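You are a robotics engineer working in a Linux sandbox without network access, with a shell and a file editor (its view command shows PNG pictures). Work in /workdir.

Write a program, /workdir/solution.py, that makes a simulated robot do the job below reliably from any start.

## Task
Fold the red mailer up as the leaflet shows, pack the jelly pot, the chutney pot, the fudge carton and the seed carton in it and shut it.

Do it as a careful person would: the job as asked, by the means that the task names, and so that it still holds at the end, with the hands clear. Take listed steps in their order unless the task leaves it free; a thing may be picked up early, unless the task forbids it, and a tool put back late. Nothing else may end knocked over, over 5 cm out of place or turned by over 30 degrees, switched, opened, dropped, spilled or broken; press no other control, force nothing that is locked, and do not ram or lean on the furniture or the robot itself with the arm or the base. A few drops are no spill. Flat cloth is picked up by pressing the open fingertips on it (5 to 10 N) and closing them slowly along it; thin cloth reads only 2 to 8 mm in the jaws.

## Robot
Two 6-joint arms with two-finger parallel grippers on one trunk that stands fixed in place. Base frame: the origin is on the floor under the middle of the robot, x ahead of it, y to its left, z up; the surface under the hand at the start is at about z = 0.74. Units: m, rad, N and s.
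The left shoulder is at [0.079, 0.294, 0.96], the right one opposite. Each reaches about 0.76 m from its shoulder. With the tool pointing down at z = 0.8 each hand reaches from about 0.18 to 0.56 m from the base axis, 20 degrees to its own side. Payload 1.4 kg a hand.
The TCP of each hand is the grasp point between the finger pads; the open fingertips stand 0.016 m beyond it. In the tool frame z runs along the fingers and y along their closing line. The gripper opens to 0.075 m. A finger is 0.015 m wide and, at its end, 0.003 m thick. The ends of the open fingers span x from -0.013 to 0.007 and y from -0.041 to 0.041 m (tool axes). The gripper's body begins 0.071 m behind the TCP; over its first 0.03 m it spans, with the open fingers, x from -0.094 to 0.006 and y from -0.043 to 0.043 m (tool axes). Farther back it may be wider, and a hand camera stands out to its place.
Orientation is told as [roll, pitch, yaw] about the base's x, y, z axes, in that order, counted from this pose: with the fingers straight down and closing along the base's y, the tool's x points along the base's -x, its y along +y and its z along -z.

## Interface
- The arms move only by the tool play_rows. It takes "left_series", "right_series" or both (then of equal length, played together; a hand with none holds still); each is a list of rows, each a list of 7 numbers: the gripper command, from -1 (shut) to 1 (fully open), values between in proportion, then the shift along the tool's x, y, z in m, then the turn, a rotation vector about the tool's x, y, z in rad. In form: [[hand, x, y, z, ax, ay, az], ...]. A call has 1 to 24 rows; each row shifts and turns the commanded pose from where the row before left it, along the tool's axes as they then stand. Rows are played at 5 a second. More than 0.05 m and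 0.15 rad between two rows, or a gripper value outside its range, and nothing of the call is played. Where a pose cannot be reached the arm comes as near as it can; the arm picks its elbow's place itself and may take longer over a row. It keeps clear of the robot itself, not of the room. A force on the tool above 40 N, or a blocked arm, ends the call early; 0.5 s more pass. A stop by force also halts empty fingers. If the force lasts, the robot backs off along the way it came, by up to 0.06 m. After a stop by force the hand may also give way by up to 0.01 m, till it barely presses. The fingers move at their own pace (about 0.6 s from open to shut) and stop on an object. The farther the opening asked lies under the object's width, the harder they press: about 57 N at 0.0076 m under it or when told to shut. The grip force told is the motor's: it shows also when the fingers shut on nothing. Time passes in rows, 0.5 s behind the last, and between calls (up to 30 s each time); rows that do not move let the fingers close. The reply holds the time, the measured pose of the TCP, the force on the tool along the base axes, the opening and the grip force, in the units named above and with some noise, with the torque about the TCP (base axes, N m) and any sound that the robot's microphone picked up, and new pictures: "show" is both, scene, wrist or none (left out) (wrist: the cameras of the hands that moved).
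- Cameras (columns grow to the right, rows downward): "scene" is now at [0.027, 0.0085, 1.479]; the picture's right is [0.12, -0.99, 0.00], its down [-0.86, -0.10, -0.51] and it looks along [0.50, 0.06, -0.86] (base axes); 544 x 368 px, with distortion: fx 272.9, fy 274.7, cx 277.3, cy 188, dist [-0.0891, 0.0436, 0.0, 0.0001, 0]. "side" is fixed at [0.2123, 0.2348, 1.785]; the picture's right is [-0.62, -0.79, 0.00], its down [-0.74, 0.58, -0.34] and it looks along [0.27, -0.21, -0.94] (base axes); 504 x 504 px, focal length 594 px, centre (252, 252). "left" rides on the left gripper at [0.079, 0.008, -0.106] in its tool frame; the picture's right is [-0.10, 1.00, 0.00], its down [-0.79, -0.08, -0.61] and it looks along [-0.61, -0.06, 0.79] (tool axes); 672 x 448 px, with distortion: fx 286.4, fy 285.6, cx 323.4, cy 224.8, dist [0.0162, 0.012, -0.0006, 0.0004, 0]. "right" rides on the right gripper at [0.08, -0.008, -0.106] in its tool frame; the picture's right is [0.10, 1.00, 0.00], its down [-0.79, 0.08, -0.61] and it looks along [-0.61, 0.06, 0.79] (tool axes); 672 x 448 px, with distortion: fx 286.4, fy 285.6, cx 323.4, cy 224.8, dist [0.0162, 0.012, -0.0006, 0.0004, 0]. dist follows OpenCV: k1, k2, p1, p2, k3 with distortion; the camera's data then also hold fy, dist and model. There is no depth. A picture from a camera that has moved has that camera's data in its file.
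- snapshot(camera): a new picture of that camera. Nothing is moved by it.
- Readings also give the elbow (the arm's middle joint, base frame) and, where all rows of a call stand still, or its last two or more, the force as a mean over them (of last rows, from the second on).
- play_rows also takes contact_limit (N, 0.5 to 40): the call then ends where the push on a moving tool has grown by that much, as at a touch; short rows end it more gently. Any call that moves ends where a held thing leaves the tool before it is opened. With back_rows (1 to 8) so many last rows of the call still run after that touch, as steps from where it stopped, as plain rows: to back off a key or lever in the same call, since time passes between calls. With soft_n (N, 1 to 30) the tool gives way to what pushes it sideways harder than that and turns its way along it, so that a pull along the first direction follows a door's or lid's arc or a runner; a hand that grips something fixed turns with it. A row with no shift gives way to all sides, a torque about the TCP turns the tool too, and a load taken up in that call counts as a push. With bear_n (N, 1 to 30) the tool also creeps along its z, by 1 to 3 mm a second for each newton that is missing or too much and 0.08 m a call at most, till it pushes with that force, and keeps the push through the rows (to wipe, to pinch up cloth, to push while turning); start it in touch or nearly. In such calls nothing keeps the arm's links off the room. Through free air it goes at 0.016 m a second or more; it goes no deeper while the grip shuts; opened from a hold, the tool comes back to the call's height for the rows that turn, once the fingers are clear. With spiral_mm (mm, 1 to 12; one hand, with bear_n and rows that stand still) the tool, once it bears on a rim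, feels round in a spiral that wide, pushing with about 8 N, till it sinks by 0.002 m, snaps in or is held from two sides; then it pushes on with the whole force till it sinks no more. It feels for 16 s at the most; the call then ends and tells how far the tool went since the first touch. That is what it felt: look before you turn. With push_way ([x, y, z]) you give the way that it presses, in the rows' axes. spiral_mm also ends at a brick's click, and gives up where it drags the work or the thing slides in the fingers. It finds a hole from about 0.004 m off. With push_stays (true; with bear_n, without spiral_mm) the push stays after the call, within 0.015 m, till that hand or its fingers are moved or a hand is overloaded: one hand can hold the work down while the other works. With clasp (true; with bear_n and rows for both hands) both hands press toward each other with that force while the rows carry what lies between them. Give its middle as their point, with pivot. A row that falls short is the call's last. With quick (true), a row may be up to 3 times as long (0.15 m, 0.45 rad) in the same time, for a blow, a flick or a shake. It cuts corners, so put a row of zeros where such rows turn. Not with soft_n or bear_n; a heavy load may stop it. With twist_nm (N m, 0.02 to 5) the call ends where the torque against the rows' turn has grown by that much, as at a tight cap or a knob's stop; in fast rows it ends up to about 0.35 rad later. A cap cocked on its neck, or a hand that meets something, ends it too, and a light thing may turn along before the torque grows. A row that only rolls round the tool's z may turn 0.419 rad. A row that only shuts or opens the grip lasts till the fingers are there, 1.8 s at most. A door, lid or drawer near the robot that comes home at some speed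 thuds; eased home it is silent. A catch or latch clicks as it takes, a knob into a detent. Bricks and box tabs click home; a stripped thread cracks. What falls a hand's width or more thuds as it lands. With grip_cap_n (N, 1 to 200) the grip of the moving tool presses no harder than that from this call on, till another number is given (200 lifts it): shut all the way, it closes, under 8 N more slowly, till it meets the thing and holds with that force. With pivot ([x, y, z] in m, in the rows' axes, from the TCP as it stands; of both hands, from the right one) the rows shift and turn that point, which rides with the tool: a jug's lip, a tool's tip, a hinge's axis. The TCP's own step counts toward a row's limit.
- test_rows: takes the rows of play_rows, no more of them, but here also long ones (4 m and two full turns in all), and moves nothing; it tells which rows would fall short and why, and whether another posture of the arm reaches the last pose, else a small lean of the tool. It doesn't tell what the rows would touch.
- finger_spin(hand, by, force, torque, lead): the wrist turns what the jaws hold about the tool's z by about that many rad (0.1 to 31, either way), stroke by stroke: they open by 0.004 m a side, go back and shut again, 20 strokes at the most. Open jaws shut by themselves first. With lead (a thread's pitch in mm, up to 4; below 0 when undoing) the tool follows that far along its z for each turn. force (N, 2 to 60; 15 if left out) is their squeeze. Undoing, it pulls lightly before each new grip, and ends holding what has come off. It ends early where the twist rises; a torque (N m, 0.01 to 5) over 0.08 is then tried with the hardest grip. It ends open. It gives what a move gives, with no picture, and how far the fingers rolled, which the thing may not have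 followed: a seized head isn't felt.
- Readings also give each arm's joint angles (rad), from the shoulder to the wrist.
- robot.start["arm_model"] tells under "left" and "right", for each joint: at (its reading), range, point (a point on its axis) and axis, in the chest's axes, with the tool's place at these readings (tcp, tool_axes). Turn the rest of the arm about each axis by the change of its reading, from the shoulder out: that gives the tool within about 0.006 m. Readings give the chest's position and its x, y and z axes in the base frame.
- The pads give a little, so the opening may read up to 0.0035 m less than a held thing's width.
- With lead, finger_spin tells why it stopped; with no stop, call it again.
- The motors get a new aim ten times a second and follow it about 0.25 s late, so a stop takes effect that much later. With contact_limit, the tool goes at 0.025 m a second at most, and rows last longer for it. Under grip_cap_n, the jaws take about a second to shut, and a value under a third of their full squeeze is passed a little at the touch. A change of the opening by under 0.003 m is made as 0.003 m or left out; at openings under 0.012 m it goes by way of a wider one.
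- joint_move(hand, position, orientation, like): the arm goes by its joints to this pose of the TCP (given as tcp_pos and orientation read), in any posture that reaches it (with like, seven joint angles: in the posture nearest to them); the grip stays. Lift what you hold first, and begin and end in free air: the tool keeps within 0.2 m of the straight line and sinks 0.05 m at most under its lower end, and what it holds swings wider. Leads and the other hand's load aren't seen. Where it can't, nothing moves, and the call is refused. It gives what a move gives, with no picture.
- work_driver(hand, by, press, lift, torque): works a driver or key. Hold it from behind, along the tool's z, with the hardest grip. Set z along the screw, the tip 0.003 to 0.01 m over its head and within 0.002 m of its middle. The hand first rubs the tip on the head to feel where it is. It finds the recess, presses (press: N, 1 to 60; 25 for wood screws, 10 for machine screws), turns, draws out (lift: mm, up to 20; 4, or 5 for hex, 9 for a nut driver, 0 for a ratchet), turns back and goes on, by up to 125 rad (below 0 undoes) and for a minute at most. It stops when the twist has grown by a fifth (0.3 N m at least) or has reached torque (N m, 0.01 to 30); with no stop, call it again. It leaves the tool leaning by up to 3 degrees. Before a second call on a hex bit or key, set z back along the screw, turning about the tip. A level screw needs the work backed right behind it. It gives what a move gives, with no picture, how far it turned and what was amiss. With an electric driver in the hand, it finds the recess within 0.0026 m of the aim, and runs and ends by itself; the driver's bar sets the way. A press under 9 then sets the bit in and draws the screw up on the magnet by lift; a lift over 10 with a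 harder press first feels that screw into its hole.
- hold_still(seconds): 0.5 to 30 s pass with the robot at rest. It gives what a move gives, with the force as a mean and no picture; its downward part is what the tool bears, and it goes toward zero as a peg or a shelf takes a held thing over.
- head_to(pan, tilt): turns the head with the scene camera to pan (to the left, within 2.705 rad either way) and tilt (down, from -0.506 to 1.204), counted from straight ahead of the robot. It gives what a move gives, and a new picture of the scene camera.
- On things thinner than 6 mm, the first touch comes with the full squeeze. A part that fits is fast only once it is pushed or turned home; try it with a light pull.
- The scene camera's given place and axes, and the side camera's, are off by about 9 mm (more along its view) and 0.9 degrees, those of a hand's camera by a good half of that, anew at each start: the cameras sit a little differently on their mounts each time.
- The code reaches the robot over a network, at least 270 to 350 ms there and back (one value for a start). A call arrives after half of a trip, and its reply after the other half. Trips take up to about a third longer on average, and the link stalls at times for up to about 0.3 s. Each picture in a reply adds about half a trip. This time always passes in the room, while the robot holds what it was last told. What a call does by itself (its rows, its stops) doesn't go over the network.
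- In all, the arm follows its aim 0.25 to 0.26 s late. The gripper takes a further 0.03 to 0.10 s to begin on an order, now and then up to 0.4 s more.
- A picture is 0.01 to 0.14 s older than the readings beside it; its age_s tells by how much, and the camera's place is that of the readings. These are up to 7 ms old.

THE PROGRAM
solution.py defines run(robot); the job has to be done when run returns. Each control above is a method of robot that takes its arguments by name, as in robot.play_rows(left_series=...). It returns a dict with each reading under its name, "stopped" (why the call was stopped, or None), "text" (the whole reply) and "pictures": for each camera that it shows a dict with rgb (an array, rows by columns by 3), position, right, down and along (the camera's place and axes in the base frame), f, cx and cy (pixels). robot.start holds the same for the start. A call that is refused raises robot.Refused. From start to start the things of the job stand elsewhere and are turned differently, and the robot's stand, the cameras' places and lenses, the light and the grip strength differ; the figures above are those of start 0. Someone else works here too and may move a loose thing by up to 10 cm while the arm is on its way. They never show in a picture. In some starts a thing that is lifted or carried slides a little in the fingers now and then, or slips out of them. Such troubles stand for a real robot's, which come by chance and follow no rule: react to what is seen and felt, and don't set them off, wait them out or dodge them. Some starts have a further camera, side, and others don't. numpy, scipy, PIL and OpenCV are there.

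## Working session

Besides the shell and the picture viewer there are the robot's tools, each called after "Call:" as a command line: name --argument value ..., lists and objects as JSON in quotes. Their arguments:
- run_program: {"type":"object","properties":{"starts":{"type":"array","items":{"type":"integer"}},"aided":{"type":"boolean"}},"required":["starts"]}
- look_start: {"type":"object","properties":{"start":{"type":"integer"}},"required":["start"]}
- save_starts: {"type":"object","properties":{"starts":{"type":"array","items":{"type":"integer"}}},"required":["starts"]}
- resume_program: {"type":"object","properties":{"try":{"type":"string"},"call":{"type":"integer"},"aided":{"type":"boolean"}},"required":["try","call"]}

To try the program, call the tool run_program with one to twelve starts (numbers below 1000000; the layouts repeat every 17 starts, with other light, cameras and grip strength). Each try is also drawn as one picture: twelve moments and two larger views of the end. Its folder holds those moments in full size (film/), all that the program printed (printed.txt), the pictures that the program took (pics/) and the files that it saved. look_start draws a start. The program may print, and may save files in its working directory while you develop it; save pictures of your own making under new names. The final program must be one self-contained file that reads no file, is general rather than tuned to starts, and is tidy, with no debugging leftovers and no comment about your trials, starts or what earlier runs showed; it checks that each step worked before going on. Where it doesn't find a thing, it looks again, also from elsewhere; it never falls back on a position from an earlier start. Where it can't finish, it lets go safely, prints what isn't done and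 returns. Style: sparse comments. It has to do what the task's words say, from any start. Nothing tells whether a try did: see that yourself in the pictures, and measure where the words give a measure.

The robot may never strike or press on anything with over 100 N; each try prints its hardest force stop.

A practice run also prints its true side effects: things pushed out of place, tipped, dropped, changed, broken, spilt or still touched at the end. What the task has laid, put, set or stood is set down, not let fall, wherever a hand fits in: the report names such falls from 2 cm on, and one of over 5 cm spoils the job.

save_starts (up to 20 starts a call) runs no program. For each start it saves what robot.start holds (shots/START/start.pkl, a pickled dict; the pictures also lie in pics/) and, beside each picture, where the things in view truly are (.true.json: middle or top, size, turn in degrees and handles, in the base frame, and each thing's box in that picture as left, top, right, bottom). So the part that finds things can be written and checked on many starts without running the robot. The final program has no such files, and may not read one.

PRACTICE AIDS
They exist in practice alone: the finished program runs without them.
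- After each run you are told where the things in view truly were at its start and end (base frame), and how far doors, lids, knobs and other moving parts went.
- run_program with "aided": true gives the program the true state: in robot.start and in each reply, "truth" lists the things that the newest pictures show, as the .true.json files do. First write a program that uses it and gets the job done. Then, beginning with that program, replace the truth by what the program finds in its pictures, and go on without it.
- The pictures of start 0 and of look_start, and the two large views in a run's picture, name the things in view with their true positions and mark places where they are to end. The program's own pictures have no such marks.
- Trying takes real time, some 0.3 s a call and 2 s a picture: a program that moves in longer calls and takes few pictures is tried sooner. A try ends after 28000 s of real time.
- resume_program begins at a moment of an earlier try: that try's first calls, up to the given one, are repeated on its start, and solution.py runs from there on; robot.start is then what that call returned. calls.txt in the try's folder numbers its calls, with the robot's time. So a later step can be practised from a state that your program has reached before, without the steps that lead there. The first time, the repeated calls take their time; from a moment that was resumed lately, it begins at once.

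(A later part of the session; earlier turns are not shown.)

Call:
run_program --starts '[216,217,218,219,220,221,222,223]' --aided true

```text
start 216: the program ran to its end; ended at 572 s after 294 calls; force stops 0; side effects: none; picture: runs/071_start216/film.png
truly, at the start (base frame, m): red mailer middle [0.317, 0.119, 0.741], turned -105.0 degrees; jelly pot middle [0.342, 0.572, 0.756], turned 47.0 degrees; red mailer inside top [0.321, 0.118, 0.743], turned -105.0 degrees; chutney pot middle [0.319, 0.477, 0.756], turned -28.0 degrees; fudge carton middle [0.293, -0.172, 0.75], turned -124.0 degrees; seed carton middle [0.414, -0.138, 0.749], turned -97.0 degrees; red mailer right outer wall middle [0.282, -0.009, 0.741], turned to -0.0 degrees (shut 90.0, open 0.0); red mailer left front ear middle [0.267, 0.263, 0.741], turned to -0.0 degrees (shut 90.0, open 0.0); red mailer right front ear middle [0.2, 0.02, 0.741], turned to -0.0 degrees (shut 90.0, open 0.0); red mailer right wall top middle [0.273, -0.04, 0.741], turned to 0.0 degrees (shut 90.0, open 0.0); red mailer left wall top middle [0.361, 0.278, 0.741], turned to 0.0 degrees (shut 90.0, open 0.0); red mailer left inner wall middle [0.369, 0.308, 0.741], turned to 0.0 degrees (shut 90.0, open 0.0); red mailer left outer wall middle [0.352, 0.247, 0.741], turned to -0.0 degrees (shut 90.0, open 0.0); red mailer right inner wall middle [0.265, -0.071, 0.741], turned to 0.0 degrees (shut 90.0, open 0.0); red mailer right back ear middle [0.367, -0.026, 0.741], turned to 0.0 degrees (shut 90.0, open 0.0); red mailer front wall middle [0.232, 0.142, 0.741], turned to 0.0 degrees (shut 90.0, open 0.0)
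truly, at the end (base frame, m): red mailer middle [0.405, -0.02, 0.741], turned -91.0 degrees; jelly pot middle [0.342, 0.572, 0.756], turned 47.0 degrees; red mailer inside top [0.409, -0.02, 0.743], turned -91.0 degrees; chutney pot middle [0.319, 0.477, 0.756], turned -28.0 degrees; fudge carton middle [0.397, -0.449, 0.75], turned 156.0 degrees; seed carton middle [0.497, -0.449, 0.749], turned 160.0 degrees; red mailer right inner wall middle [0.402, -0.217, 0.742], turned to -0.0 degrees (shut 90.0, open 0.0); dolly peg middle [0.231, -0.916, 0.748], turned -92.0 degrees
truly, parts that move: red mailer right outer wall turns from 90 (shut) to 0 (open) degrees: -0 at the start, -0 to 0.9 on the way, 0.1 at the end; red mailer left front ear turns from 90 (shut) to 0 (open) degrees: -0 at the start, -28 to 0.1 on the way, -13.2 at the end; red mailer right front ear turns from 90 (shut) to 0 (open) degrees: -0 at the start, -28 to 0.5 on the way, -13.2 at the end; red mailer right wall top turns from 90 (shut) to 0 (open) degrees: 0 at the start, 0 to 0 on the way, 0 at the end; red mailer left wall top turns from 90 (shut) to 0 (open) degrees: 0 at the start, 0 to 0.1 on the way, -0 at the end; red mailer left inner wall turns from 90 (shut) to 0 (open) degrees: 0 at the start, 0 to 0 on the way, -0 at the end; red mailer left outer wall turns from 90 (shut) to 0 (open) degrees: -0 at the start, -0 to 0.7 on the way, 0.2 at the end; red mailer right inner wall turns from 90 (shut) to 0 (open) degrees: 0 at the start, 0 to 0 on the way, -0 at the end
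cal@1 room@59 drag@98 ends@117 ears@251 FAILED #294 Trouble('the fold "bearR" does not stay') | again [273, 280, 287] wrong [198, 206, 210, 217, 229, 234, 250, 257, 260] t 571 real 617 front=88 back=79 lid=14 fearR=-13 fearL=-13

start 217: the program ran to its end; ended at 1340 s after 755 calls; force stops 0; side effects: none; picture: runs/071_start217/film.png
truly, at the start (base frame, m): red mailer middle [0.439, -0.123, 0.741], turned -133.0 degrees; jelly pot middle [0.378, 0.131, 0.756], turned 4.0 degrees; red mailer inside top [0.442, -0.126, 0.743], turned -133.0 degrees; chutney pot middle [0.608, 0.267, 0.756], turned -154.0 degrees; fudge carton middle [0.437, -0.521, 0.75], turned -129.0 degrees; seed carton middle [0.508, -0.425, 0.749], turned 116.0 degrees; red mailer right outer wall middle [0.349, -0.221, 0.741], turned to -0.0 degrees (shut 90.0, open 0.0); red mailer right wall top middle [0.327, -0.245, 0.741], turned to 0.0 degrees (shut 90.0, open 0.0); red mailer right inner wall middle [0.306, -0.268, 0.741], turned to 0.0 degrees (shut 90.0, open 0.0); red mailer right front ear middle [0.29, -0.157, 0.741], turned to -0.0 degrees (shut 90.0, open 0.0); red mailer right back ear middle [0.417, -0.275, 0.741], turned to 0.0 degrees (shut 90.0, open 0.0); red mailer front wall middle [0.375, -0.064, 0.741], turned to 0.0 degrees (shut 90.0, open 0.0); red mailer back wall middle [0.504, -0.183, 0.741], turned to -0.0 degrees (shut 90.0, open 0.0); red mailer right lid wing middle [0.491, -0.326, 0.741], turned to 0.0 degrees (shut 90.0, open 0.0); red mailer lid middle [0.567, -0.242, 0.741], turned to -0.0 degrees (shut 90.0, open 0.0); red mailer left outer wall middle [0.529, -0.026, 0.741], turned to -0.0 degrees (shut 90.0, open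 0.0)
truly, at the end (base frame, m): red mailer middle [0.404, 0.0, 0.741], turned -88.0 degrees; jelly pot middle [0.435, 0.042, 0.759], turned 34.0 degrees; red mailer inside top [0.408, 0.0, 0.743], turned -88.0 degrees; chutney pot middle [0.389, 0.05, 0.759], turned -142.0 degrees; fudge carton middle [0.408, -0.053, 0.753], turned 2.0 degrees; seed carton middle [0.413, -0.003, 0.752], turned -177.0 degrees
truly, parts that move: red mailer right outer wall turns from 90 (shut) to 0 (open) degrees: -0 at the start, -0 to 90 on the way, 89.6 at the end; red mailer right wall top turns from 90 (shut) to 0 (open) degrees: 0 at the start, -0.1 to 98.8 on the way, 82.2 at the end; red mailer right inner wall turns from 90 (shut) to 0 (open) degrees: 0 at the start, 0 to 108.7 on the way, 97 at the end; red mailer right front ear turns from 90 (shut) to 0 (open) degrees: -0 at the start, -29.5 to 165.1 on the way, 89.5 at the end; red mailer right back ear turns from 90 (shut) to 0 (open) degrees: 0 at the start, -6.7 to 148.5 on the way, 89.5 at the end; red mailer front wall turns from 90 (shut) to 0 (open) degrees: 0 at the start, 0 to 147.3 on the way, 89.1 at the end; red mailer back wall turns from 90 (shut) to 0 (open) degrees: -0 at the start, -0.1 to 138.9 on the way, 91.3 at the end; red mailer right lid wing turns from 90 (shut) to 0 (open) degrees: 0 at the start, 0 to 162.3 on the way, 95.3 at the end
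cal@1 room@58 drag@121 ends@140 ears@262 sideL@397 sideR@459 pack@524 flaps@634 shut@720 end@755 | again [] wrong [] t 1340 real 1498 front=89 back=91 lid=91 tuck=88 fearR=90 bearR=90 outerR=90 topR=82 innerR=97 wingR=95 fearL=90 bearL=90 outerL=90 topL=85 innerL=94 wingL=96

start 218: the program ran to its end; ended at 1118 s after 635 calls; force stops 0; side effects: gift mailer right back ear is still touched; picture: runs/071_start218/film.png
truly, at the start (base frame, m): red mailer middle [0.342, 0.012, 0.741], turned -85.0 degrees; jelly pot middle [0.488, 0.517, 0.756], turned -53.0 degrees; red mailer inside top [0.346, 0.012, 0.743], turned -85.0 degrees; chutney pot middle [0.26, 0.367, 0.756], turned 62.0 degrees; fudge carton middle [0.232, -0.222, 0.75], turned 9.0 degrees; seed carton middle [0.521, -0.237, 0.749], turned 57.0 degrees; red mailer right outer wall middle [0.353, -0.12, 0.741], turned to -0.0 degrees (shut 90.0, open 0.0); red mailer left inner wall middle [0.325, 0.208, 0.741], turned to 0.0 degrees (shut 90.0, open 0.0); red mailer right front ear middle [0.266, -0.121, 0.741], turned to -0.0 degrees (shut 90.0, open 0.0); red mailer right wall top middle [0.356, -0.153, 0.741], turned to 0.0 degrees (shut 90.0, open 0.0); red mailer left wall top middle [0.327, 0.176, 0.741], turned to 0.0 degrees (shut 90.0, open 0.0); red mailer right inner wall middle [0.359, -0.184, 0.741], turned to 0.0 degrees (shut 90.0, open 0.0); red mailer left outer wall middle [0.33, 0.144, 0.741], turned to -0.0 degrees (shut 90.0, open 0.0); red mailer front wall middle [0.254, 0.004, 0.741], turned to 0.0 degrees (shut 90.0, open 0.0); red mailer right back ear middle [0.439, -0.106, 0.741], turned to 0.0 degrees (shut 90.0, open 0.0); red mailer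 left back ear middle [0.417, 0.145, 0.741], turned to 0.0 degrees (shut 90.0, open 0.0)
truly, at the end (base frame, m): red mailer middle [0.386, -0.004, 0.742], turned -78.0 degrees; jelly pot middle [0.488, 0.517, 0.756], turned -53.0 degrees; red mailer inside top [0.39, -0.004, 0.743], turned -78.0 degrees; chutney pot middle [0.332, 0.454, 0.756], turned 73.0 degrees; fudge carton middle [0.308, -0.503, 0.75], turned -15.0 degrees; seed carton middle [0.405, -0.45, 0.749], turned -24.0 degrees; red mailer right back ear middle [0.437, -0.092, 0.769], turned to 98.8 degrees (shut 90.0, open 0.0); red mailer left inner wall middle [0.363, 0.105, 0.803], turned to 71.4 degrees (shut 90.0, open 0.0); red mailer right front ear middle [0.37, -0.106, 0.772], turned to 97.3 degrees (shut 90.0, open 0.0); red mailer right outer wall middle [0.413, -0.134, 0.742], turned to 0.5 degrees (shut 90.0, open 0.0); red mailer left front ear middle [0.331, 0.087, 0.772], turned to 87.6 degrees (shut 90.0, open 0.0); red mailer left wall top middle [0.358, 0.131, 0.791], turned to 39.8 degrees (shut 90.0, open 0.0); red mailer left outer wall middle [0.361, 0.114, 0.765], turned to 52.1 degrees (shut 90.0, open 0.0); red mailer right wall top middle [0.419, -0.166, 0.742], turned to 0.5 degrees (shut 90.0, open 0.0); red mailer left back ear middle [0.397, 0.101, 0.769], turned to 88.0 degrees (shut 90.0, open 0.0); red mailer right lid wing middle [0.482, -0.1, 0.856], turned to 0.1 degrees (shut 90.0, open 0.0)
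truly, parts that move: red mailer right outer wall turns from 90 (shut) to 0 (open) degrees: -0 at the start, -0 to 3.2 on the way, 0.5 at the end; red mailer left inner wall turns from 90 (shut) to 0 (open) degrees: 0 at the start, 0 to 120.7 on the way, 71.4 at the end; red mailer right front ear turns from 90 (shut) to 0 (open) degrees: -0 at the start, -14.1 to 166.8 on the way, 97.3 at the end; red mailer right wall top turns from 90 (shut) to 0 (open) degrees: 0 at the start, -0.1 to 0.7 on the way, 0.5 at the end; red mailer left wall top turns from 90 (shut) to 0 (open) degrees: 0 at the start, -0.1 to 72.5 on the way, 39.8 at the end; red mailer right inner wall turns from 90 (shut) to 0 (open) degrees: 0 at the start, 0 to 0.5 on the way, 0.3 at the end; red mailer left outer wall turns from 90 (shut) to 0 (open) degrees: -0 at the start, -0 to 91 on the way, 52.1 at the end; red mailer front wall turns from 90 (shut) to 0 (open) degrees: 0 at the start, 0 to 141.5 on the way, 84.6 at the end
cal@1 room@58 drag@115 ends@135 ears@258 sideL@405 FAILED #635 Trouble('a side wall does not lock') | again [] wrong [] t 1115 real 1353 front=85 back=91 lid=-18 fearR=97 bearR=99 fearL=88 bearL=88 outerL=52 topL=40 innerL=71

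start 219: the program ran to its end; ended at 1395 s after 764 calls; force stops 1, the hardest at 40 N; side effects: none; picture: runs/071_start219/film.png
truly, at the start (base frame, m): red mailer middle [0.394, -0.038, 0.741], turned -124.0 degrees; jelly pot middle [0.569, 0.276, 0.756], turned -89.0 degrees; red mailer inside top [0.398, -0.041, 0.743], turned -124.0 degrees; chutney pot middle [0.314, 0.293, 0.756], turned -172.0 degrees; fudge carton middle [0.368, -0.449, 0.75], turned 143.0 degrees; seed carton middle [0.373, -0.29, 0.749], turned -180.0 degrees; red mailer right wall top middle [0.302, -0.175, 0.741], turned to 0.0 degrees (shut 90.0, open 0.0); red mailer right inner wall middle [0.284, -0.201, 0.741], turned to 0.0 degrees (shut 90.0, open 0.0); red mailer right back ear middle [0.395, -0.191, 0.741], turned to 0.0 degrees (shut 90.0, open 0.0); red mailer right outer wall middle [0.32, -0.148, 0.741], turned to -0.0 degrees (shut 90.0, open 0.0); red mailer front wall middle [0.322, 0.011, 0.741], turned to 0.0 degrees (shut 90.0, open 0.0); red mailer right lid wing middle [0.476, -0.231, 0.741], turned to 0.0 degrees (shut 90.0, open 0.0); red mailer right front ear middle [0.252, -0.094, 0.741], turned to -0.0 degrees (shut 90.0, open 0.0); red mailer left front ear middle [0.393, 0.115, 0.741], turned to -0.0 degrees (shut 90.0, open 0.0); red mailer back wall middle [0.467, -0.088, 0.741], turned to -0.0 degrees (shut 90.0, open 0.0); red mailer lid middle [0.539, -0.137, 0.741], turned to -0.0 degrees (shut 90.0, open 0.0)
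truly, at the end (base frame, m): red mailer middle [0.418, 0.009, 0.741], turned -81.0 degrees; jelly pot middle [0.443, 0.058, 0.759], turned -76.0 degrees; red mailer inside top [0.422, 0.01, 0.743], turned -81.0 degrees; chutney pot middle [0.395, 0.061, 0.759], turned -159.0 degrees; seed carton middle [0.421, 0.008, 0.752], turned -172.0 degrees
truly, parts that move: red mailer right wall top turns from 90 (shut) to 0 (open) degrees: 0 at the start, -0.1 to 98.2 on the way, 81 at the end; red mailer right inner wall turns from 90 (shut) to 0 (open) degrees: 0 at the start, -0.1 to 109.5 on the way, 98.2 at the end; red mailer right back ear turns from 90 (shut) to 0 (open) degrees: 0 at the start, -7.1 to 150.3 on the way, 89.5 at the end; red mailer right outer wall turns from 90 (shut) to 0 (open) degrees: -0 at the start, -0 to 90 on the way, 89.6 at the end; red mailer front wall turns from 90 (shut) to 0 (open) degrees: 0 at the start, 0 to 154.9 on the way, 89.3 at the end; red mailer right lid wing turns from 90 (shut) to 0 (open) degrees: 0 at the start, 0 to 167.3 on the way, 98.2 at the end; red mailer right front ear turns from 90 (shut) to 0 (open) degrees: -0 at the start, -58.7 to 169.2 on the way, 89.5 at the end; red mailer left front ear turns from 90 (shut) to 0 (open) degrees: -0 at the start, -58.7 to 166.3 on the way, 89.5 at the end
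cal@1 room@58 drag@116 ends@130 ears@285 sideL@423 sideR@485 pack@546 flaps@637 shut@727 end@764 | again [194] wrong [208, 214, 232, 240, 244, 251, 263, 268, 284, 291, 313, 343] t 1395 real 1567 front=89 back=91 lid=91 tuck=88 fearR=90 bearR=90 outerR=90 topR=81 innerR=98 wingR=98 fearL=90 bearL=90 outerL=90 topL=85 innerL=94 wingL=97

start 220: the program ran to its end; ended at 1493 s after 799 calls; force stops 0; side effects: none; picture: runs/071_start220/film.png
truly, at the start (base frame, m): red mailer middle [0.3, -0.002, 0.741], turned -103.0 degrees; jelly pot middle [0.243, 0.371, 0.756], turned -172.0 degrees; red mailer inside top [0.304, -0.003, 0.743], turned -103.0 degrees; chutney pot middle [0.375, 0.451, 0.756], turned -66.0 degrees; fudge carton middle [0.273, -0.36, 0.75], turned 88.0 degrees; seed carton middle [0.381, -0.274, 0.749], turned 69.0 degrees; red mailer left wall top middle [0.336, 0.159, 0.741], turned to 0.0 degrees (shut 90.0, open 0.0); red mailer left inner wall middle [0.343, 0.19, 0.741], turned to 0.0 degrees (shut 90.0, open 0.0); red mailer left outer wall middle [0.329, 0.127, 0.741], turned to -0.0 degrees (shut 90.0, open 0.0); red mailer left back ear middle [0.412, 0.102, 0.741], turned to 0.0 degrees (shut 90.0, open 0.0); red mailer right outer wall middle [0.271, -0.131, 0.741], turned to -0.0 degrees (shut 90.0, open 0.0); red mailer right back ear middle [0.357, -0.144, 0.741], turned to 0.0 degrees (shut 90.0, open 0.0); red mailer left front ear middle [0.243, 0.14, 0.741], turned to -0.0 degrees (shut 90.0, open 0.0); red mailer right wall top middle [0.263, -0.163, 0.741], turned to 0.0 degrees (shut 90.0, open 0.0); red mailer right inner wall middle [0.256, -0.194, 0.741], turned to 0.0 degrees (shut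 90.0, open 0.0); red mailer back wall middle [0.386, -0.021, 0.741], turned to -0.0 degrees (shut 90.0, open 0.0)
truly, at the end (base frame, m): red mailer middle [0.392, -0.012, 0.741], turned -85.0 degrees; red mailer inside top [0.396, -0.011, 0.743], turned -85.0 degrees; chutney pot middle [0.375, 0.04, 0.759], turned -88.0 degrees; fudge carton middle [0.393, -0.064, 0.753], turned -177.0 degrees; seed carton middle [0.398, -0.012, 0.752], turned 3.0 degrees; dolly peg middle [0.281, -0.916, 0.748], turned -92.0 degrees
truly, parts that move: red mailer left wall top turns from 90 (shut) to 0 (open) degrees: 0 at the start, 0 to 98.2 on the way, 82.3 at the end; red mailer left inner wall turns from 90 (shut) to 0 (open) degrees: 0 at the start, 0 to 109.2 on the way, 96.9 at the end; red mailer left outer wall turns from 90 (shut) to 0 (open) degrees: -0 at the start, -0 to 90.4 on the way, 89.6 at the end; red mailer left back ear turns from 90 (shut) to 0 (open) degrees: 0 at the start, -6.8 to 151.3 on the way, 89.5 at the end; red mailer right outer wall turns from 90 (shut) to 0 (open) degrees: -0 at the start, -0 to 90 on the way, 89.5 at the end; red mailer right back ear turns from 90 (shut) to 0 (open) degrees: 0 at the start, -6.8 to 151 on the way, 89.5 at the end; red mailer left front ear turns from 90 (shut) to 0 (open) degrees: -0 at the start, -27.9 to 169.6 on the way, 89.5 at the end; red mailer right wall top turns from 90 (shut) to 0 (open) degrees: 0 at the start, 0 to 98.4 on the way, 88 at the end
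cal@1 room@58 drag@111 ends@141 ears@262 sideL@404 sideR@468 pack@533 flaps@675 shut@761 end@799 | again [560, 646] wrong [] t 1492 real 1713 front=89 back=91 lid=91 tuck=88 fearR=90 bearR=90 outerR=90 topR=88 innerR=91 wingR=96 fearL=90 bearL=90 outerL=90 topL=82 innerL=97 wingL=97

start 221: the program ran to its end; ended at 1446 s after 799 calls; force stops 0; side effects: none; picture: runs/071_start221/film.png
truly, at the start (base frame, m): red mailer middle [0.458, 0.014, 0.741], turned 86.0 degrees; jelly pot middle [0.567, 0.356, 0.756], turned -75.0 degrees; red mailer inside top [0.454, 0.014, 0.743], turned 86.0 degrees; chutney pot middle [0.376, 0.307, 0.756], turned 141.0 degrees; fudge carton middle [0.553, -0.221, 0.75], turned -166.0 degrees; seed carton middle [0.343, -0.291, 0.749], turned -130.0 degrees; red mailer left lid wing middle [0.274, -0.086, 0.741], turned to 0.0 degrees (shut 90.0, open 0.0); red mailer left back ear middle [0.361, -0.105, 0.741], turned to 0.0 degrees (shut 90.0, open 0.0); red mailer left outer wall middle [0.447, -0.118, 0.741], turned to -0.0 degrees (shut 90.0, open 0.0); red mailer left wall top middle [0.445, -0.151, 0.741], turned to 0.0 degrees (shut 90.0, open 0.0); red mailer lid middle [0.284, 0.027, 0.741], turned to -0.0 degrees (shut 90.0, open 0.0); red mailer left inner wall middle [0.442, -0.182, 0.741], turned to 0.0 degrees (shut 90.0, open 0.0); red mailer back wall middle [0.37, 0.02, 0.741], turned to -0.0 degrees (shut 90.0, open 0.0); red mailer right lid wing middle [0.291, 0.14, 0.741], turned to 0.0 degrees (shut 90.0, open 0.0); red mailer tuck flap middle [0.201, 0.033, 0.741], turned to -0.0 degrees (shut 90.0, open 0.0); red mailer right back ear middle [0.381, 0.146, 0.741], turned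 to 0.0 degrees (shut 90.0, open 0.0)
truly, at the end (base frame, m): red mailer middle [0.398, 0.0, 0.741], turned -85.0 degrees; jelly pot middle [0.429, 0.047, 0.759], turned -82.0 degrees; red mailer inside top [0.402, 0.0, 0.743], turned -85.0 degrees; chutney pot middle [0.384, 0.05, 0.759], turned 148.0 degrees; fudge carton middle [0.405, -0.052, 0.753], turned -176.0 degrees
truly, parts that move: red mailer left lid wing turns from 90 (shut) to 0 (open) degrees: 0 at the start, 0 to 162.6 on the way, 95.9 at the end; red mailer left back ear turns from 90 (shut) to 0 (open) degrees: 0 at the start, -6.8 to 150.3 on the way, 89.5 at the end; red mailer left outer wall turns from 90 (shut) to 0 (open) degrees: -0 at the start, -0 to 90.4 on the way, 89.5 at the end; red mailer left wall top turns from 90 (shut) to 0 (open) degrees: 0 at the start, 0 to 98.7 on the way, 91.8 at the end; red mailer lid turns from 90 (shut) to 0 (open) degrees: -0 at the start, -38.9 to 91 on the way, 91 at the end; red mailer left inner wall turns from 90 (shut) to 0 (open) degrees: 0 at the start, 0 to 108.2 on the way, 87.5 at the end; red mailer back wall turns from 90 (shut) to 0 (open) degrees: -0 at the start, -0.1 to 139.1 on the way, 91.3 at the end; red mailer right lid wing turns from 90 (shut) to 0 (open) degrees: 0 at the start, 0 to 162.7 on the way, 95.8 at the end
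cal@1 room@58 drag@147 ends@166 ears@290 sideL@434 sideR@500 pack@567 flaps@677 shut@764 end@799 | again [62] wrong [] t 1446 real 1657 front=89 back=91 lid=91 tuck=88 fearR=90 bearR=90 outerR=90 topR=83 innerR=96 wingR=96 fearL=90 bearL=90 outerL=90 topL=92 innerL=88 wingL=96

start 222: the program ran to its end; ended at 1503 s after 820 calls; force stops 0; side effects: none; picture: runs/071_start222/film.png
truly, at the start (base frame, m): red mailer middle [0.372, 0.095, 0.741], turned -82.0 degrees; jelly pot middle [0.335, 0.402, 0.756], turned 21.0 degrees; red mailer inside top [0.375, 0.096, 0.743], turned -82.0 degrees; chutney pot middle [0.583, 0.347, 0.756], turned 109.0 degrees; fudge carton middle [0.352, -0.206, 0.75], turned -67.0 degrees; seed carton middle [0.467, -0.273, 0.749], turned -97.0 degrees; red mailer right front ear middle [0.304, -0.042, 0.741], turned to -0.0 degrees (shut 90.0, open 0.0); red mailer left front ear middle [0.267, 0.207, 0.741], turned to -0.0 degrees (shut 90.0, open 0.0); red mailer left outer wall middle [0.352, 0.226, 0.741], turned to -0.0 degrees (shut 90.0, open 0.0); red mailer front wall middle [0.285, 0.082, 0.741], turned to 0.0 degrees (shut 90.0, open 0.0); red mailer right wall top middle [0.395, -0.068, 0.741], turned to 0.0 degrees (shut 90.0, open 0.0); red mailer right outer wall middle [0.391, -0.036, 0.741], turned to -0.0 degrees (shut 90.0, open 0.0); red mailer left wall top middle [0.348, 0.258, 0.741], turned to 0.0 degrees (shut 90.0, open 0.0); red mailer right inner wall middle [0.4, -0.099, 0.741], turned to 0.0 degrees (shut 90.0, open 0.0); red mailer left inner wall middle [0.343, 0.29, 0.741], turned to 0.0 degrees (shut 90.0, open 0.0); red mailer left back ear middle [0.439, 0.232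, 0.741], turned to 0.0 degrees (shut 90.0, open 0.0)
truly, at the end (base frame, m): red mailer middle [0.418, 0.012, 0.741], turned -86.0 degrees; jelly pot middle [0.445, 0.059, 0.759], turned 5.0 degrees; red mailer inside top [0.422, 0.012, 0.743], turned -86.0 degrees; chutney pot middle [0.399, 0.062, 0.759], turned 109.0 degrees; fudge carton middle [0.422, -0.04, 0.753], turned 4.0 degrees; seed carton middle [0.423, 0.013, 0.752], turned -177.0 degrees
truly, parts that move: red mailer right front ear turns from 90 (shut) to 0 (open) degrees: -0 at the start, -28.6 to 167.4 on the way, 89.5 at the end; red mailer left front ear turns from 90 (shut) to 0 (open) degrees: -0 at the start, -28.6 to 166.3 on the way, 89.5 at the end; red mailer left outer wall turns from 90 (shut) to 0 (open) degrees: -0 at the start, -0 to 90.4 on the way, 89.5 at the end; red mailer front wall turns from 90 (shut) to 0 (open) degrees: 0 at the start, 0 to 147.1 on the way, 89.4 at the end; red mailer right wall top turns from 90 (shut) to 0 (open) degrees: 0 at the start, 0 to 98.9 on the way, 88.2 at the end; red mailer right outer wall turns from 90 (shut) to 0 (open) degrees: -0 at the start, -0 to 90.4 on the way, 89.5 at the end; red mailer left wall top turns from 90 (shut) to 0 (open) degrees: 0 at the start, -0.1 to 98.7 on the way, 83.8 at the end; red mailer right inner wall turns from 90 (shut) to 0 (open) degrees: 0 at the start, 0 to 108.1 on the way, 91 at the end
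cal@1 room@58 drag@177 ends@197 ears@315 sideL@457 sideR@519 pack@583 flaps@695 shut@782 end@820 | again [110, 130] wrong [264, 272, 276, 281, 298, 314, 321, 343, 376] t 1502 real 1700 front=89 back=91 lid=92 tuck=88 fearR=90 bearR=90 outerR=90 topR=88 innerR=91 wingR=98 fearL=90 bearL=90 outerL=90 topL=84 innerL=96 wingL=95

start 223: the program ran to its end; ended at 1349 s after 751 calls; force stops 0; side effects: none; picture: runs/071_start223/film.png
truly, at the start (base frame, m): red mailer middle [0.421, 0.091, 0.741], turned -121.0 degrees; jelly pot middle [0.417, 0.463, 0.756], turned -19.0 degrees; red mailer inside top [0.424, 0.089, 0.743], turned -121.0 degrees; chutney pot middle [0.453, 0.342, 0.756], turned 159.0 degrees; fudge carton middle [0.355, -0.297, 0.75], turned 103.0 degrees; seed carton middle [0.461, -0.35, 0.749], turned 33.0 degrees; red mailer right inner wall middle [0.319, -0.077, 0.741], turned to 0.0 degrees (shut 90.0, open 0.0); red mailer right wall top middle [0.335, -0.05, 0.741], turned to 0.0 degrees (shut 90.0, open 0.0); red mailer right outer wall middle [0.352, -0.023, 0.741], turned to -0.0 degrees (shut 90.0, open 0.0); red mailer left front ear middle [0.411, 0.244, 0.741], turned to -0.0 degrees (shut 90.0, open 0.0); red mailer front wall middle [0.345, 0.136, 0.741], turned to 0.0 degrees (shut 90.0, open 0.0); red mailer right back ear middle [0.43, -0.062, 0.741], turned to 0.0 degrees (shut 90.0, open 0.0); red mailer right front ear middle [0.281, 0.028, 0.741], turned to -0.0 degrees (shut 90.0, open 0.0); red mailer left outer wall middle [0.489, 0.204, 0.741], turned to -0.0 degrees (shut 90.0, open 0.0); red mailer left wall top middle [0.506, 0.232, 0.741], turned to 0.0 degrees (shut 90.0, open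 0.0); red mailer right lid wing middle [0.512, -0.097, 0.741], turned to 0.0 degrees (shut 90.0, open 0.0)
truly, at the end (base frame, m): red mailer middle [0.404, 0.001, 0.741], turned -91.0 degrees; jelly pot middle [0.436, 0.047, 0.759], turned -48.0 degrees; red mailer inside top [0.408, 0.001, 0.743], turned -91.0 degrees; chutney pot middle [0.392, 0.059, 0.759], turned 153.0 degrees; fudge carton middle [0.396, -0.05, 0.753], turned 177.0 degrees; seed carton middle [0.403, 0.002, 0.752], turned -2.0 degrees
truly, parts that move: red mailer right inner wall turns from 90 (shut) to 0 (open) degrees: 0 at the start, 0 to 108.8 on the way, 90.8 at the end; red mailer right wall top turns from 90 (shut) to 0 (open) degrees: 0 at the start, 0 to 99.1 on the way, 88.5 at the end; red mailer right outer wall turns from 90 (shut) to 0 (open) degrees: -0 at the start, -0 to 90.4 on the way, 89.5 at the end; red mailer left front ear turns from 90 (shut) to 0 (open) degrees: -0 at the start, -27.9 to 164.2 on the way, 89.5 at the end; red mailer front wall turns from 90 (shut) to 0 (open) degrees: 0 at the start, 0 to 146.9 on the way, 89.2 at the end; red mailer right back ear turns from 90 (shut) to 0 (open) degrees: 0 at the start, -8.3 to 149.6 on the way, 89.5 at the end; red mailer right front ear turns from 90 (shut) to 0 (open) degrees: -0 at the start, -27.9 to 166 on the way, 89.5 at the end; red mailer left outer wall turns from 90 (shut) to 0 (open) degrees: -0 at the start, -0 to 90.3 on the way, 89.5 at the end
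cal@1 room@58 drag@116 ends@135 ears@254 sideL@392 sideR@457 pack@519 flaps@627 shut@714 end@751 | again [] wrong [] t 1349 real 1528 front=89 back=91 lid=91 tuck=88 fearR=90 bearR=90 outerR=90 topR=88 innerR=91 wingR=99 fearL=90 bearL=90 outerL=90 topL=92 innerL=87 wingL=99
```

```bash
cd /workdir; ./lg 071_start218 sideL | cut -c1-175 | head -120
```

```text
== sideL@405
 look#411 d[1 0] y0.8 sh0.71 0s 
#416 pinch r[101 35 41] F[-0.2 1.2 -2 ] g2 | M[0 0 2] y-1 t0 | front=85 fearL=99
#417 ear held r[100 23 29] F[0.3 -1.9 -6.5] g2 | M[-1 3 2] y-1 t0 | back=92
 look#419 d[0 -1] y0.5 sh0.72 0s 
#423 leant l[55 138 176] F[-0.7 1.2 -0.5] g0 r[101 21 29] F[0.2 -1.7 -6.8] g2 |  lid=-37 tuck=-2
 look#427 d[0 -1] y0.4 sh0.73 0s 
#432 tipped l[-245 2 14] F[0.2 0.1 -0.3] g0 r[107 20 36] F[-0.4 0.1 0.4] g2 | M[5 -1 12] y-1 t5 | back=90 lid=-18 outerR=3
#434 down l[-207 2 14] F[1.2 -0.1 -1 ] g0 r[103 21 28] F[-0.2 -1.3 -7.8] g2 | M[6 1 1] | back=92 bearR=91 outerR=1 outerL=9 topL=4 innerL=4
 look#437 d[-2 -0] y0.2 sh0.63 0s 
 look#441 d[-1 -1] y-0.1 sh0.62 0s innerL=6-6 
#441 upright l[-122 1 93] F[2.1 0.5 -1.4] g40 |  bearL=89 outerL=84 topL=7 innerL=6
#442 rolled l[-86 2 41] F[-0.2 0.7 -6.1] g40 |  fearL=97 outerL=90 topL=72 innerL=54
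#443 deep l[-90 3 20] F[-0.5 -1.3 -0.3] g28 |  fearL=92 innerL=85
#444 deep l[-92 -9 9] F[-0.9 -1.1 -0.2] g29 |  innerL=90
#445 squeeze 0.028 l[-92 -3 13] F[-0.4 -0.4 2.2] g26 | M[0 2 2] | topL=70 innerL=92
#446 squeeze 0.022 l[-94 0 17] F[0.6 1.3 -3 ] g22 | M[0 2 2] y-1 t0 | innerL=96
#447 squeeze 0.016 l[-97 0 17] F[0.7 0.9 -2.2] g16 | M[0 2 2] y-1 t0 | fearL=90 innerL=102
#448 squeeze 0.011 l[-98 0 17] F[1.3 1.5 -4.1] g14 | M[0 2 1] | innerL=105
#449 squeeze 0 l[-109 -1 17] F[1.5 0.6 -3.1] g9 | M[-9 0 1] y-1 t0 | bearR=88 innerL=110
#450 squeeze 0 l[-109 1 19] F[0.9 0.8 -2.5] g8 | M[-9 1 2] y-1 t0 | 
#452 dragged l[-110 1 13] F[-0.9 3.6 -13.5] g9 | M[-9 1 1] y-1 t0 | 
#453 squeeze 0 l[-111 2 15] F[0.1 0 -0 ] g8 | M[-9 1 2] y-1 t0 | 
#454 squeeze 0.014 l[-110 3 15] F[-0.1 -0.1 0 ] g15 | M[-9 1 2] y-1 t0 | topL=68 innerL=108
#455 squeeze 0.014 l[-106 0 24] F[1 -0.2 0.4] g14 | M[-9 0 3] y-1 t1 | topL=65
#456 squeeze 0.014 l[-106 0 24] F[1 -0.2 0.4] g14 | M[-9 0 3] y-1 t1 | 
#457 squeeze 0 l[-108 0 24] F[1 1 -2.6] g8 | M[-9 0 3] y-1 t1 | innerL=115
#458 squeeze 0 l[-108 0 24] F[1 0.9 -2.6] g8 | M[-9 0 3] y-1 t1 | 
#460 dragged l[-109 0 17] F[-1 3.3 -12.8] g9 | M[-9 0 1] y-1 t0 | 
#461 squeeze 0 l[-110 1 19] F[0.1 0.2 -0.6] g8 | M[-9 0 2] y-1 t0 | 
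#462 squeeze 0.014 l[-108 2 20] F[-0.2 -0.1 -0.2] g14 | M[-9 0 2] y-1 t0 | innerL=110
#463 squeeze 0.014 l[-105 0 24] F[0.8 -0.6 1.3] g14 | M[-8 0 3] y0 t1 | topL=63
#464 squeeze 0.014 l[-105 0 24] F[0.8 -0.6 1.2] g14 | M[-8 0 3] y0 t1 | 
#465 squeeze 0 l[-108 1 24] F[0.7 0 -0.8] g8 | M[-8 0 3] y-1 t1 | innerL=117
#466 squeeze 0 l[-108 1 24] F[0.7 0 -0.8] g8 | M[-8 0 3] y-1 t1 | 
#468 dragged l[-109 0 20] F[-0.6 4.7 -15.6] g8 | M[-8 0 1] y-1 t0 | 
 look#473 d[1 2] y0.4 sh0.59 1s fearL=88+13 
#473 let go l[-106 -30 89] F[0.2 -0.9 1.1] g32 | M[-1 -2 2] | bearR=91 fearL=88 outerL=52 topL=40 innerL=70
 look#476 d[1 1] y0.4 sh0.58 1s fearL=88+13 
 look#481 d[1 -0] y-0.1 sh0.58 0s fearL=90+10 
#481 upright l[-73 3 77] F[6.9 2.7 -5.7] g75 |  fearL=90 outerL=90
#482 rolled l[-81 -5 40] F[2.6 2.3 -7.4] g39 | M[4 -3 1] y3 t0 | bearR=93 fearL=103 topL=33 innerL=95
#483 deep l[-89 -2 17] F[-0.6 -0.4 -1 ] g28 | M[4 -3 1] y3 t0 | fearL=92 topL=53 innerL=108
#484 squeeze 0.028 l[-88 2 19] F[-0.2 0.4 -1.1] g28 | M[4 -3 1] y3 t0 | innerL=106
#485 squeeze 0.022 l[-90 4 18] F[0.3 0.7 -2.8] g22 | M[4 -2 1] y2 t0 | topL=54 innerL=110
#486 squeeze 0.016 l[-93 4 19] F[0.6 1 -3.2] g16 | M[4 -2 2] y2 t0 | fearL=91 topL=57 innerL=116
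#487 squeeze 0.011 l[-97 5 19] F[0.4 0.2 -2.1] g14 | M[1 -2 1] y2 t0 | 
#488 squeeze 0 l[-108 5 19] F[1.6 -0 -2.9] g9 | M[-9 -3 1] y1 t0 | bearR=90 topL=60 innerL=119
#489 squeeze 0 l[-109 7 20] F[0.8 -0.7 -0.7] g8 | M[-10 -2 2] | 
#491 dragged l[-110 8 13] F[-0.9 2.9 -12.6] g9 | M[-9 -2 1] | topL=62 innerL=118
#492 squeeze 0 l[-110 9 15] F[0.1 -0 -0.3] g8 | M[-9 -2 2] | 
#493 squeeze 0.014 l[-109 10 18] F[0 0.5 -1.4] g14 | M[-10 -2 2] | innerL=113
#494 squeeze 0.014 l[-105 2 24] F[0.5 -1.7 3.2] g14 | M[-8 -5 3] y2 t1 | bearR=91
#495 squeeze 0.014 l[-105 2 24] F[0.5 -1.7 3.2] g14 | M[-8 -5 3] y2 t1 | 
#496 squeeze 0 l[-107 3 24] F[0.4 -0.9 0.9] g8 | M[-8 -4 3] y2 t1 | innerL=118
#497 squeeze 0 l[-107 3 24] F[0.3 -1.1 1.2] g8 | M[-8 -4 3] y2 t1 | 
#499 dragged l[-109 4 18] F[-1.1 3.1 -12.2] g9 | M[-8 -4 1] y2 t0 | 
#500 squeeze 0 l[-110 6 19] F[0.1 0 -0.2] g8 | M[-8 -4 2] y2 t0 | 
#501 squeeze 0.014 l[-107 8 21] F[-0.3 -0.3 0.1] g15 | M[-8 -3 2] y2 t0 | innerL=111
#502 squeeze 0.014 l[-104 5 26] F[0.9 -0.9 0.7] g15 | M[-8 -4 3] y2 t1 | 
#503 squeeze 0.014 l[-105 5 26] F[1.1 -0.3 -0.4] g14 | M[-8 -4 3] y2 t1 | innerL=113
#504 squeeze 0 l[-108 6 26] F[0.8 0.1 -1.8] g8 | M[-8 -3 3] y2 t1 | innerL=118
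#505 squeeze 0 l[-108 6 26] F[0.8 0.1 -1.8] g8 | M[-8 -3 3] y2 t1 | 
#507 dragged l[-108 5 21] F[-0.8 4.1 -14.5] g8 | M[-8 -3 1] y1 t0 | 
 look#512 d[1 3] y-0.4 sh0.60 1s fearL=88+12 
#512 let go l[-106 -24 90] F[0.5 -0.4 -0.2] g33 | M[-1 -3 3] y0 t1 | fearL=88 outerL=52 topL=40 innerL=71
 look#515 d[1 3] y-0.4 sh0.62 1s fearL=88+11 
 look#520 d[2 -0] y-0.9 sh0.59 0s fearL=90+9 
#520 upright l[-73 5 77] F[7.2 2.8 -6.4] g75 | M[-2 0 3] y1 t1 | fearL=90 outerL=90
#521 rolled l[-81 -5 35] F[1.8 0.8 -4 ] g40 | M[6 -3 1] y3 t0 | bearR=94 fearL=97 topL=43 innerL=93
#522 deep l[-86 0 19] F[-0.6 0.5 -3.2] g28 | M[6 -3 1] y3 t0 | fearL=92 topL=50 innerL=110
#523 deep l[-92 -8 10] F[-0.5 0.2 -3 ] g28 | M[6 -3 1] y3 t0 | topL=54 innerL=114
#524 squeeze 0.028 l[-90 1 16] F[-0.1 0.7 -1.1] g28 | M[6 -3 2] y3 t0 | fearL=91 innerL=110
#525 squeeze 0.022 l[-88 6 22] F[0.5 1.5 -4.9] g22 | M[6 -2 2] y3 t0 | 
#526 squeeze 0.016 l[-91 6 22] F[0.3 0.6 -3.2] g15 | M[6 -2 2] y3 t0 | topL=55 innerL=117
#527 squeeze 0.011 l[-95 8 22] F[0.9 1 -4.4] g14 | M[2 -2 2] y2 t0 | bearR=92
#528 squeeze 0 l[-107 8 21] F[1.8 0.8 -5.1] g9 | M[-7 -4 1] y1 t0 | bearR=90 topL=59 innerL=121
#529 squeeze 0 l[-107 10 22] F[0.8 -0.3 -1.9] g8 | M[-8 -3 2] y1 t0 | 
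#531 dragged l[-108 11 16] F[-0.7 3.8 -14.5] g9 | M[-8 -3 1] y1 t0 | topL=62 innerL=118
#532 squeeze 0 l[-109 13 18] F[0.1 -0.2 0.2] g8 | M[-8 -2 2] y1 t0 | 
#533 squeeze 0.014 l[-107 15 22] F[-0 0.3 -1.3] g14 | M[-8 -2 2] y1 t1 | innerL=113
#534 squeeze 0.014 l[-103 6 26] F[0.4 -1.4 1.9] g14 | M[-6 -5 4] y2 t1 | bearR=92 topL=60
#535 squeeze 0.014 l[-103 6 26] F[0.4 -1.4 1.8] g14 | M[-6 -5 4] y2 t1 | 
#536 squeeze 0 l[-105 7 26] F[0.2 -1.2 0.6] g9 | M[-6 -5 4] y2 t1 | topL=62 innerL=117
#537 squeeze 0 l[-105 7 26] F[0.1 -1.3 1 ] g9 | M[-6 -5 4] y2 t1 | 
#539 dragged l[-107 8 20] F[-0.9 3.6 -13.7] g9 | M[-6 -4 1] y2 t0 | bearR=90
#540 squeeze 0 l[-108 11 22] F[0.4 0.7 -1.9] g8 | M[-7 -4 2] y2 t0 | 
#541 squeeze 0.014 l[-107 11 22] F[0.3 0.8 -2.2] g15 | M[-7 -3 2] y2 t1 | innerL=113
#542 squeeze 0.014 l[-104 8 26] F[1.2 -1.1 -0.2] g14 | M[-6 -4 4] y2 t1 | 
#543 squeeze 0.014 l[-103 7 26] F[1.2 -0.8 -1 ] g14 | M[-6 -4 4] y2 t1 | 
#544 squeeze 0 l[-105 9 26] F[1 0.5 -3.6] g8 | M[-6 -3 4] y2 t1 | innerL=118
#545 squeeze 0 l[-106 9 26] F[1 0.5 -3.6] g8 | M[-6 -3 4] y2 t1 | 
#547 dragged l[-107 9 20] F[-0.9 3.9 -14 ] g9 | M[-6 -3 1] y1 t0 | 
 look#552 d[2 3] y-0.4 sh0.59 1s fearL=88+12 
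#552 let go l[-106 -23 92] F[0.8 0.9 -2.7] g32 | M[-2 -3 3] y0 t1 | fearL=88 outerL=52 topL=40 innerL=71
 look#555 d[1 2] y-0.3 sh0.59 1s fearL=88+12 
 look#560 d[3 1] y-0.9 sh0.55 0s fearL=90+9 
#560 upright l[-73 4 76] F[6.1 1.8 -4.6] g75 | M[-3 -1 4] y1 t1 | bearR=92 fearL=90 outerL=90
#561 rolled l[-79 -2 46] F[2.8 3.1 -9.4] g40 | M[6 -4 1] y3 t0 | bearR=94 fearL=119 bearL=92 topL=35 innerL=84
 >>#562 ['stopped in row 3 (left hand): the held thing left the tool; the commanded pose is now the measured one']
#563 deep l[-88 -4 13] F[-0.5 -0.1 -1.5] g28 | M[7 -4 2] y3 t0 | fearL=89 bearL=90 topL=52 innerL=111
#564 squeeze 0.028 l[-88 -3 13] F[-0.5 0.2 0.5] g28 | M[7 -3 2] y3 t0 | 
#565 squeeze 0.022 l[-89 -1 14] F[-0.4 0.4 -0.5] g22 | M[4 -2 2] y2 t0 | 
#566 squeeze 0.016 l[-96 -1 15] F[-0.6 -0.7 1.7] g15 | M[1 -3 2] y2 t0 | bearR=92 topL=55 innerL=118
#567 squeeze 0.011 l[-102 -1 14] F[0.7 -0.2 -0.4] g13 | M[-5 -3 2] y1 t0 | bearR=90
#568 squeeze 0 l[-110 1 15] F[1.4 0.1 -1.8] g9 | M[-11 -2 3] y1 t0 | fearR=96 bearR=89 topL=60 innerL=120
#569 squeeze 0 l[-105 2 15] F[0.2 0.1 -0.6] g8 | M[-5 -1 3] y1 t0 | 
#571 dragged l[-105 3 5] F[-1 3.6 -13.6] g9 | M[-5 -2 1] y1 t0 | topL=62 innerL=117
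#572 squeeze 0 l[-105 4 7] F[0 0.2 -0.6] g8 | M[-4 -1 2] y1 t0 | 
#573 squeeze 0.014 l[-103 4 7] F[-0.3 0.1 -0.3] g14 | M[-4 -1 2] | innerL=113
#574 squeeze 0.014 l[-100 -4 18] F[-0.2 -0.2 2.2] g15 | M[-3 -4 4] y3 t1 | bearR=92 topL=60
#575 squeeze 0.014 l[-100 -4 18] F[-0.1 -0.2 2 ] g15 | M[-3 -4 4] y3 t1 | 
#576 squeeze 0 l[-104 -1 20] F[0.2 0.8 -1.6] g8 | M[-4 -3 5] y2 t2 | topL=63 innerL=117
#577 squeeze 0 l[-104 -1 20] F[0.2 0.8 -1.5] g8 | M[-5 -3 5] y2 t2 | 
#579 dragged l[-105 0 11] F[-1.1 3.1 -11.8] g9 | M[-5 -2 1] y1 t0 | bearR=90 topL=65 innerL=115
#580 squeeze 0 l[-105 1 12] F[0.1 0 -0.4] g8 | M[-5 -2 2] y1 t0 | 
#581 squeeze 0.014 l[-103 2 13] F[-0.3 -0.2 -0 ] g15 | M[-5 -2 2] y1 t0 | topL=62 innerL=112
#582 squeeze 0.014 l[-99 -4 19] F[-0.1 -0.1 1.3] g14 | M[-1 -4 4] y3 t1 | bearR=93
#583 squeeze 0.014 l[-99 -3 19] F[-0.1 -0.3 1.5] g14 | M[-1 -4 4] y3 t1 | 
#584 squeeze 0 l[-103 -1 20] F[0.1 0.2 -0.6] g8 | M[-4 -2 5] y2 t2 | innerL=116
```

```bash
cd /workdir && ./lg 071_start216 ends | grep -v "^#[0-9]* \(front\|back\) [0-9]" | cut -c1-190
```

```text
== ends@117
 look#121 d[-2 -1] y0.7 sh0.59 0s 
#123 press l[1 -28 0] F[-0.2 1.5 -17.6] g0 | M[2 1 1] y-1 t0 | 
 look#126 d[-1 -2] y0.6 sh0.43 2s 
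#132 push r[-2 247 10] F[0.1 -7.3 -3 ] g70 | M[1 2 1] y-1 t0 | 
#133 up r[-1 215 100] F[-0.1 -4.9 -3.1] g70 | M[1 2 1] y-1 t0 | back=13 lid=22 tuck=5
 look#138 d[-1 -2] y0.7 sh0.49 2s 
#138 prised r[-1 239 118] F[0.2 0.8 -1.6] g70 | M[1 2 1] y-1 t0 | back=-0 lid=6 tuck=0
#143 push r[1 243 10] F[-0.2 -6.7 -4 ] g70 | M[1 2 1] y-1 t0 | 
#144 up r[2 212 96] F[-0.5 -4.8 -1.3] g70 | M[1 2 1] y-1 t0 | back=10 lid=30 tuck=5
 look#149 d[-1 -2] y0.7 sh0.51 0s 
#149 prised r[-1 242 115] F[0.1 -0.2 -0.2] g70 | M[1 2 1] y-1 t0 | back=-0 lid=9 tuck=1
#153 under r[-2 227 31] F[0.1 -0.5 -0.6] g70 | M[1 2 1] y-1 t0 | 
#155 raised r[-1 35 207] F[0.1 -1.4 -0.9] g70 | M[1 2 1] y-1 t0 | back=66 lid=31
 look#160 d[-1 -1] y0.8 sh0.55 1s 
#164 tipped l[21 -152 11] F[-0.2 2.4 -1.8] g0 r[0 200 46] F[-0.2 0.4 0.4] g0 | M[1 9 31] y-1 t29 | back=31 lid=13
 look#169 d[-0 -2] y0.8 sh0.47 7s front=0+8 
 look#173 d[-1 -3] y0.8 sh0.58 1s 
#177 press r[22 6 3] F[-0.3 -1.5 -17.6] g0 | M[0 2 1] y-1 t0 | front=30
 look#180 d[-0 -1] y0.5 sh0.55 0s 
#192 held l[25 -23 25] F[-2.4 10.7 -10.1] g0 | M[0 2 1] y-1 t0 | front=147 fearR=-28 fearL=-28
 look#198 d[1 -3] y0.6 sh0.70 1s fearL=-13+32 fearR=-13+16 WRONG
 look#206 d[-1 -2] y0.4 sh0.62 1s fearL=-13+32 fearR=-13+16 WRONG
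 look#210 d[0 -2] y0.6 sh0.58 1s fearL=-13+32 fearR=-13+16 WRONG
#214 press l[2 7 2] F[0.2 -0.3 -11.8] g0 | M[0 2 1] y-1 t0 | front=88 fearR=-13 fearL=-13
 look#217 d[-1 -2] y0.5 sh0.46 2s fearL=-13+32 fearR=-13+16 WRONG
#218 under r[-3 102 95] F[0.4 -1.6 -0.1] g0 | M[1 2 1] y-1 t0 | back=57 lid=21
#223 held r[0 45 89] F[0.6 -3.6 -0.5] g0 | M[1 2 1] y-1 t0 | 
 look#229 d[0 -3] y0.6 sh0.54 0s fearL=-13+32 fearR=-13+16 WRONG
 look#234 d[-3 0] y0.5 sh0.57 0s fearL=-13+31 fearR=-13+16 WRONG
#237 block l[23 -67 0] F[-0.5 0.7 -5.6] g0 r[-1 152 63] F[0.4 -2 -0.8] g0 | M[3 0 1] y-1 t0 | back=49 lid=15
#245 held r[-1 10 41] F[0.4 -2.5 -8.1] g0 | M[3 -4 1] y2 t0 | back=140 bearR=-9 bearL=-9
 look#250 d[-0 1] y0.3 sh0.56 1s fearL=-13+31 fearR=-13+15 WRONG
== ears@251
 look#257 d[-24 3] y-1.2 sh0.30 7s fearL=-13+31 fearR=-13+15 WRONG
 look#260 d[-23 4] y-0.9 sh0.28 7s fearL=-13+30 fearR=-13+15 WRONG
#265 pinch r[-2 -63 26] F[-0.3 -0.2 -2.4] g2 | M[25 -2 2] y-1 t0 | front=90 back=82 bearR=-1 bearL=-1
#267 turned r[0 -61 27] F[0 0.1 -2 ] g2 | M[28 -4 1] y-1 t0 | back=79
 look#273 d[-3 1] y0.5 sh0.57 0s 
Trying again: the left hand finds no free way
 at <lambda>:1700 ear:1680 hold_front:1624 pinch:1606 approach:1059 travel:998
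 look#280 d[-0 1] y0.5 sh0.54 0s 
Trying again: the left hand finds no free way
 at <lambda>:1700 ear:1680 hold_front:1624 pinch:1606 approach:1059 travel:998
 look#287 d[-0 2] y0.5 sh0.54 0s 
Trying again: the left hand finds no free way
 at <lambda>:1700 ear:1680 hold_front:1624 pinch:1606 approach:1059 travel:998
 look#294 d[-0 2] y0.4 sh0.55 0s 
Traceback (most recent call last):
 File "solution.py", line 2164, in stages
 f()
 ~^^
 File "solution.py", line 1700, in ears
 self.fold(name, least, lambda: self.ear(hand, name, camera, stroke, seconds), {name: .57 * stroke[-1][0]})
 ~~~~~~~~~^^^^^^^^^^^^^^^^^^^^^^^^^^^^^^^^^^^^^^^^^^^^^^^^^^^^^^^^^^^^^^^^^^^^^^^^^^^^^^^^^^^^^^^^^^^^^^^^^
 File "solution.py", line 1452, in fold
 self.until(lambda: self.box.ang[name] > least, act, f'the fold "{name}" does not stay', expected)
 ~~~~~~~~~~^^^^^^^^^^^^^^^^^^^^^^^^^^^^^^^^^^^^^^^^^^^^^^^^^^^^^^^^^^^^^^^^^^^^^^^^^^^^^^^^^^^^^^^
 File "solution.py", line 1041, in until
 raise Trouble(failure)
<run_path>.Trouble: the fold "bearR" does not stay

cal@1 room@59 drag@98 ends@117 ears@251 FAILED #294 Trouble('the fold "bearR" does not stay') | again [273, 280, 287] wrong [198, 206, 210, 217, 229, 234, 250, 257, 260] t 571 real 617 front
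```

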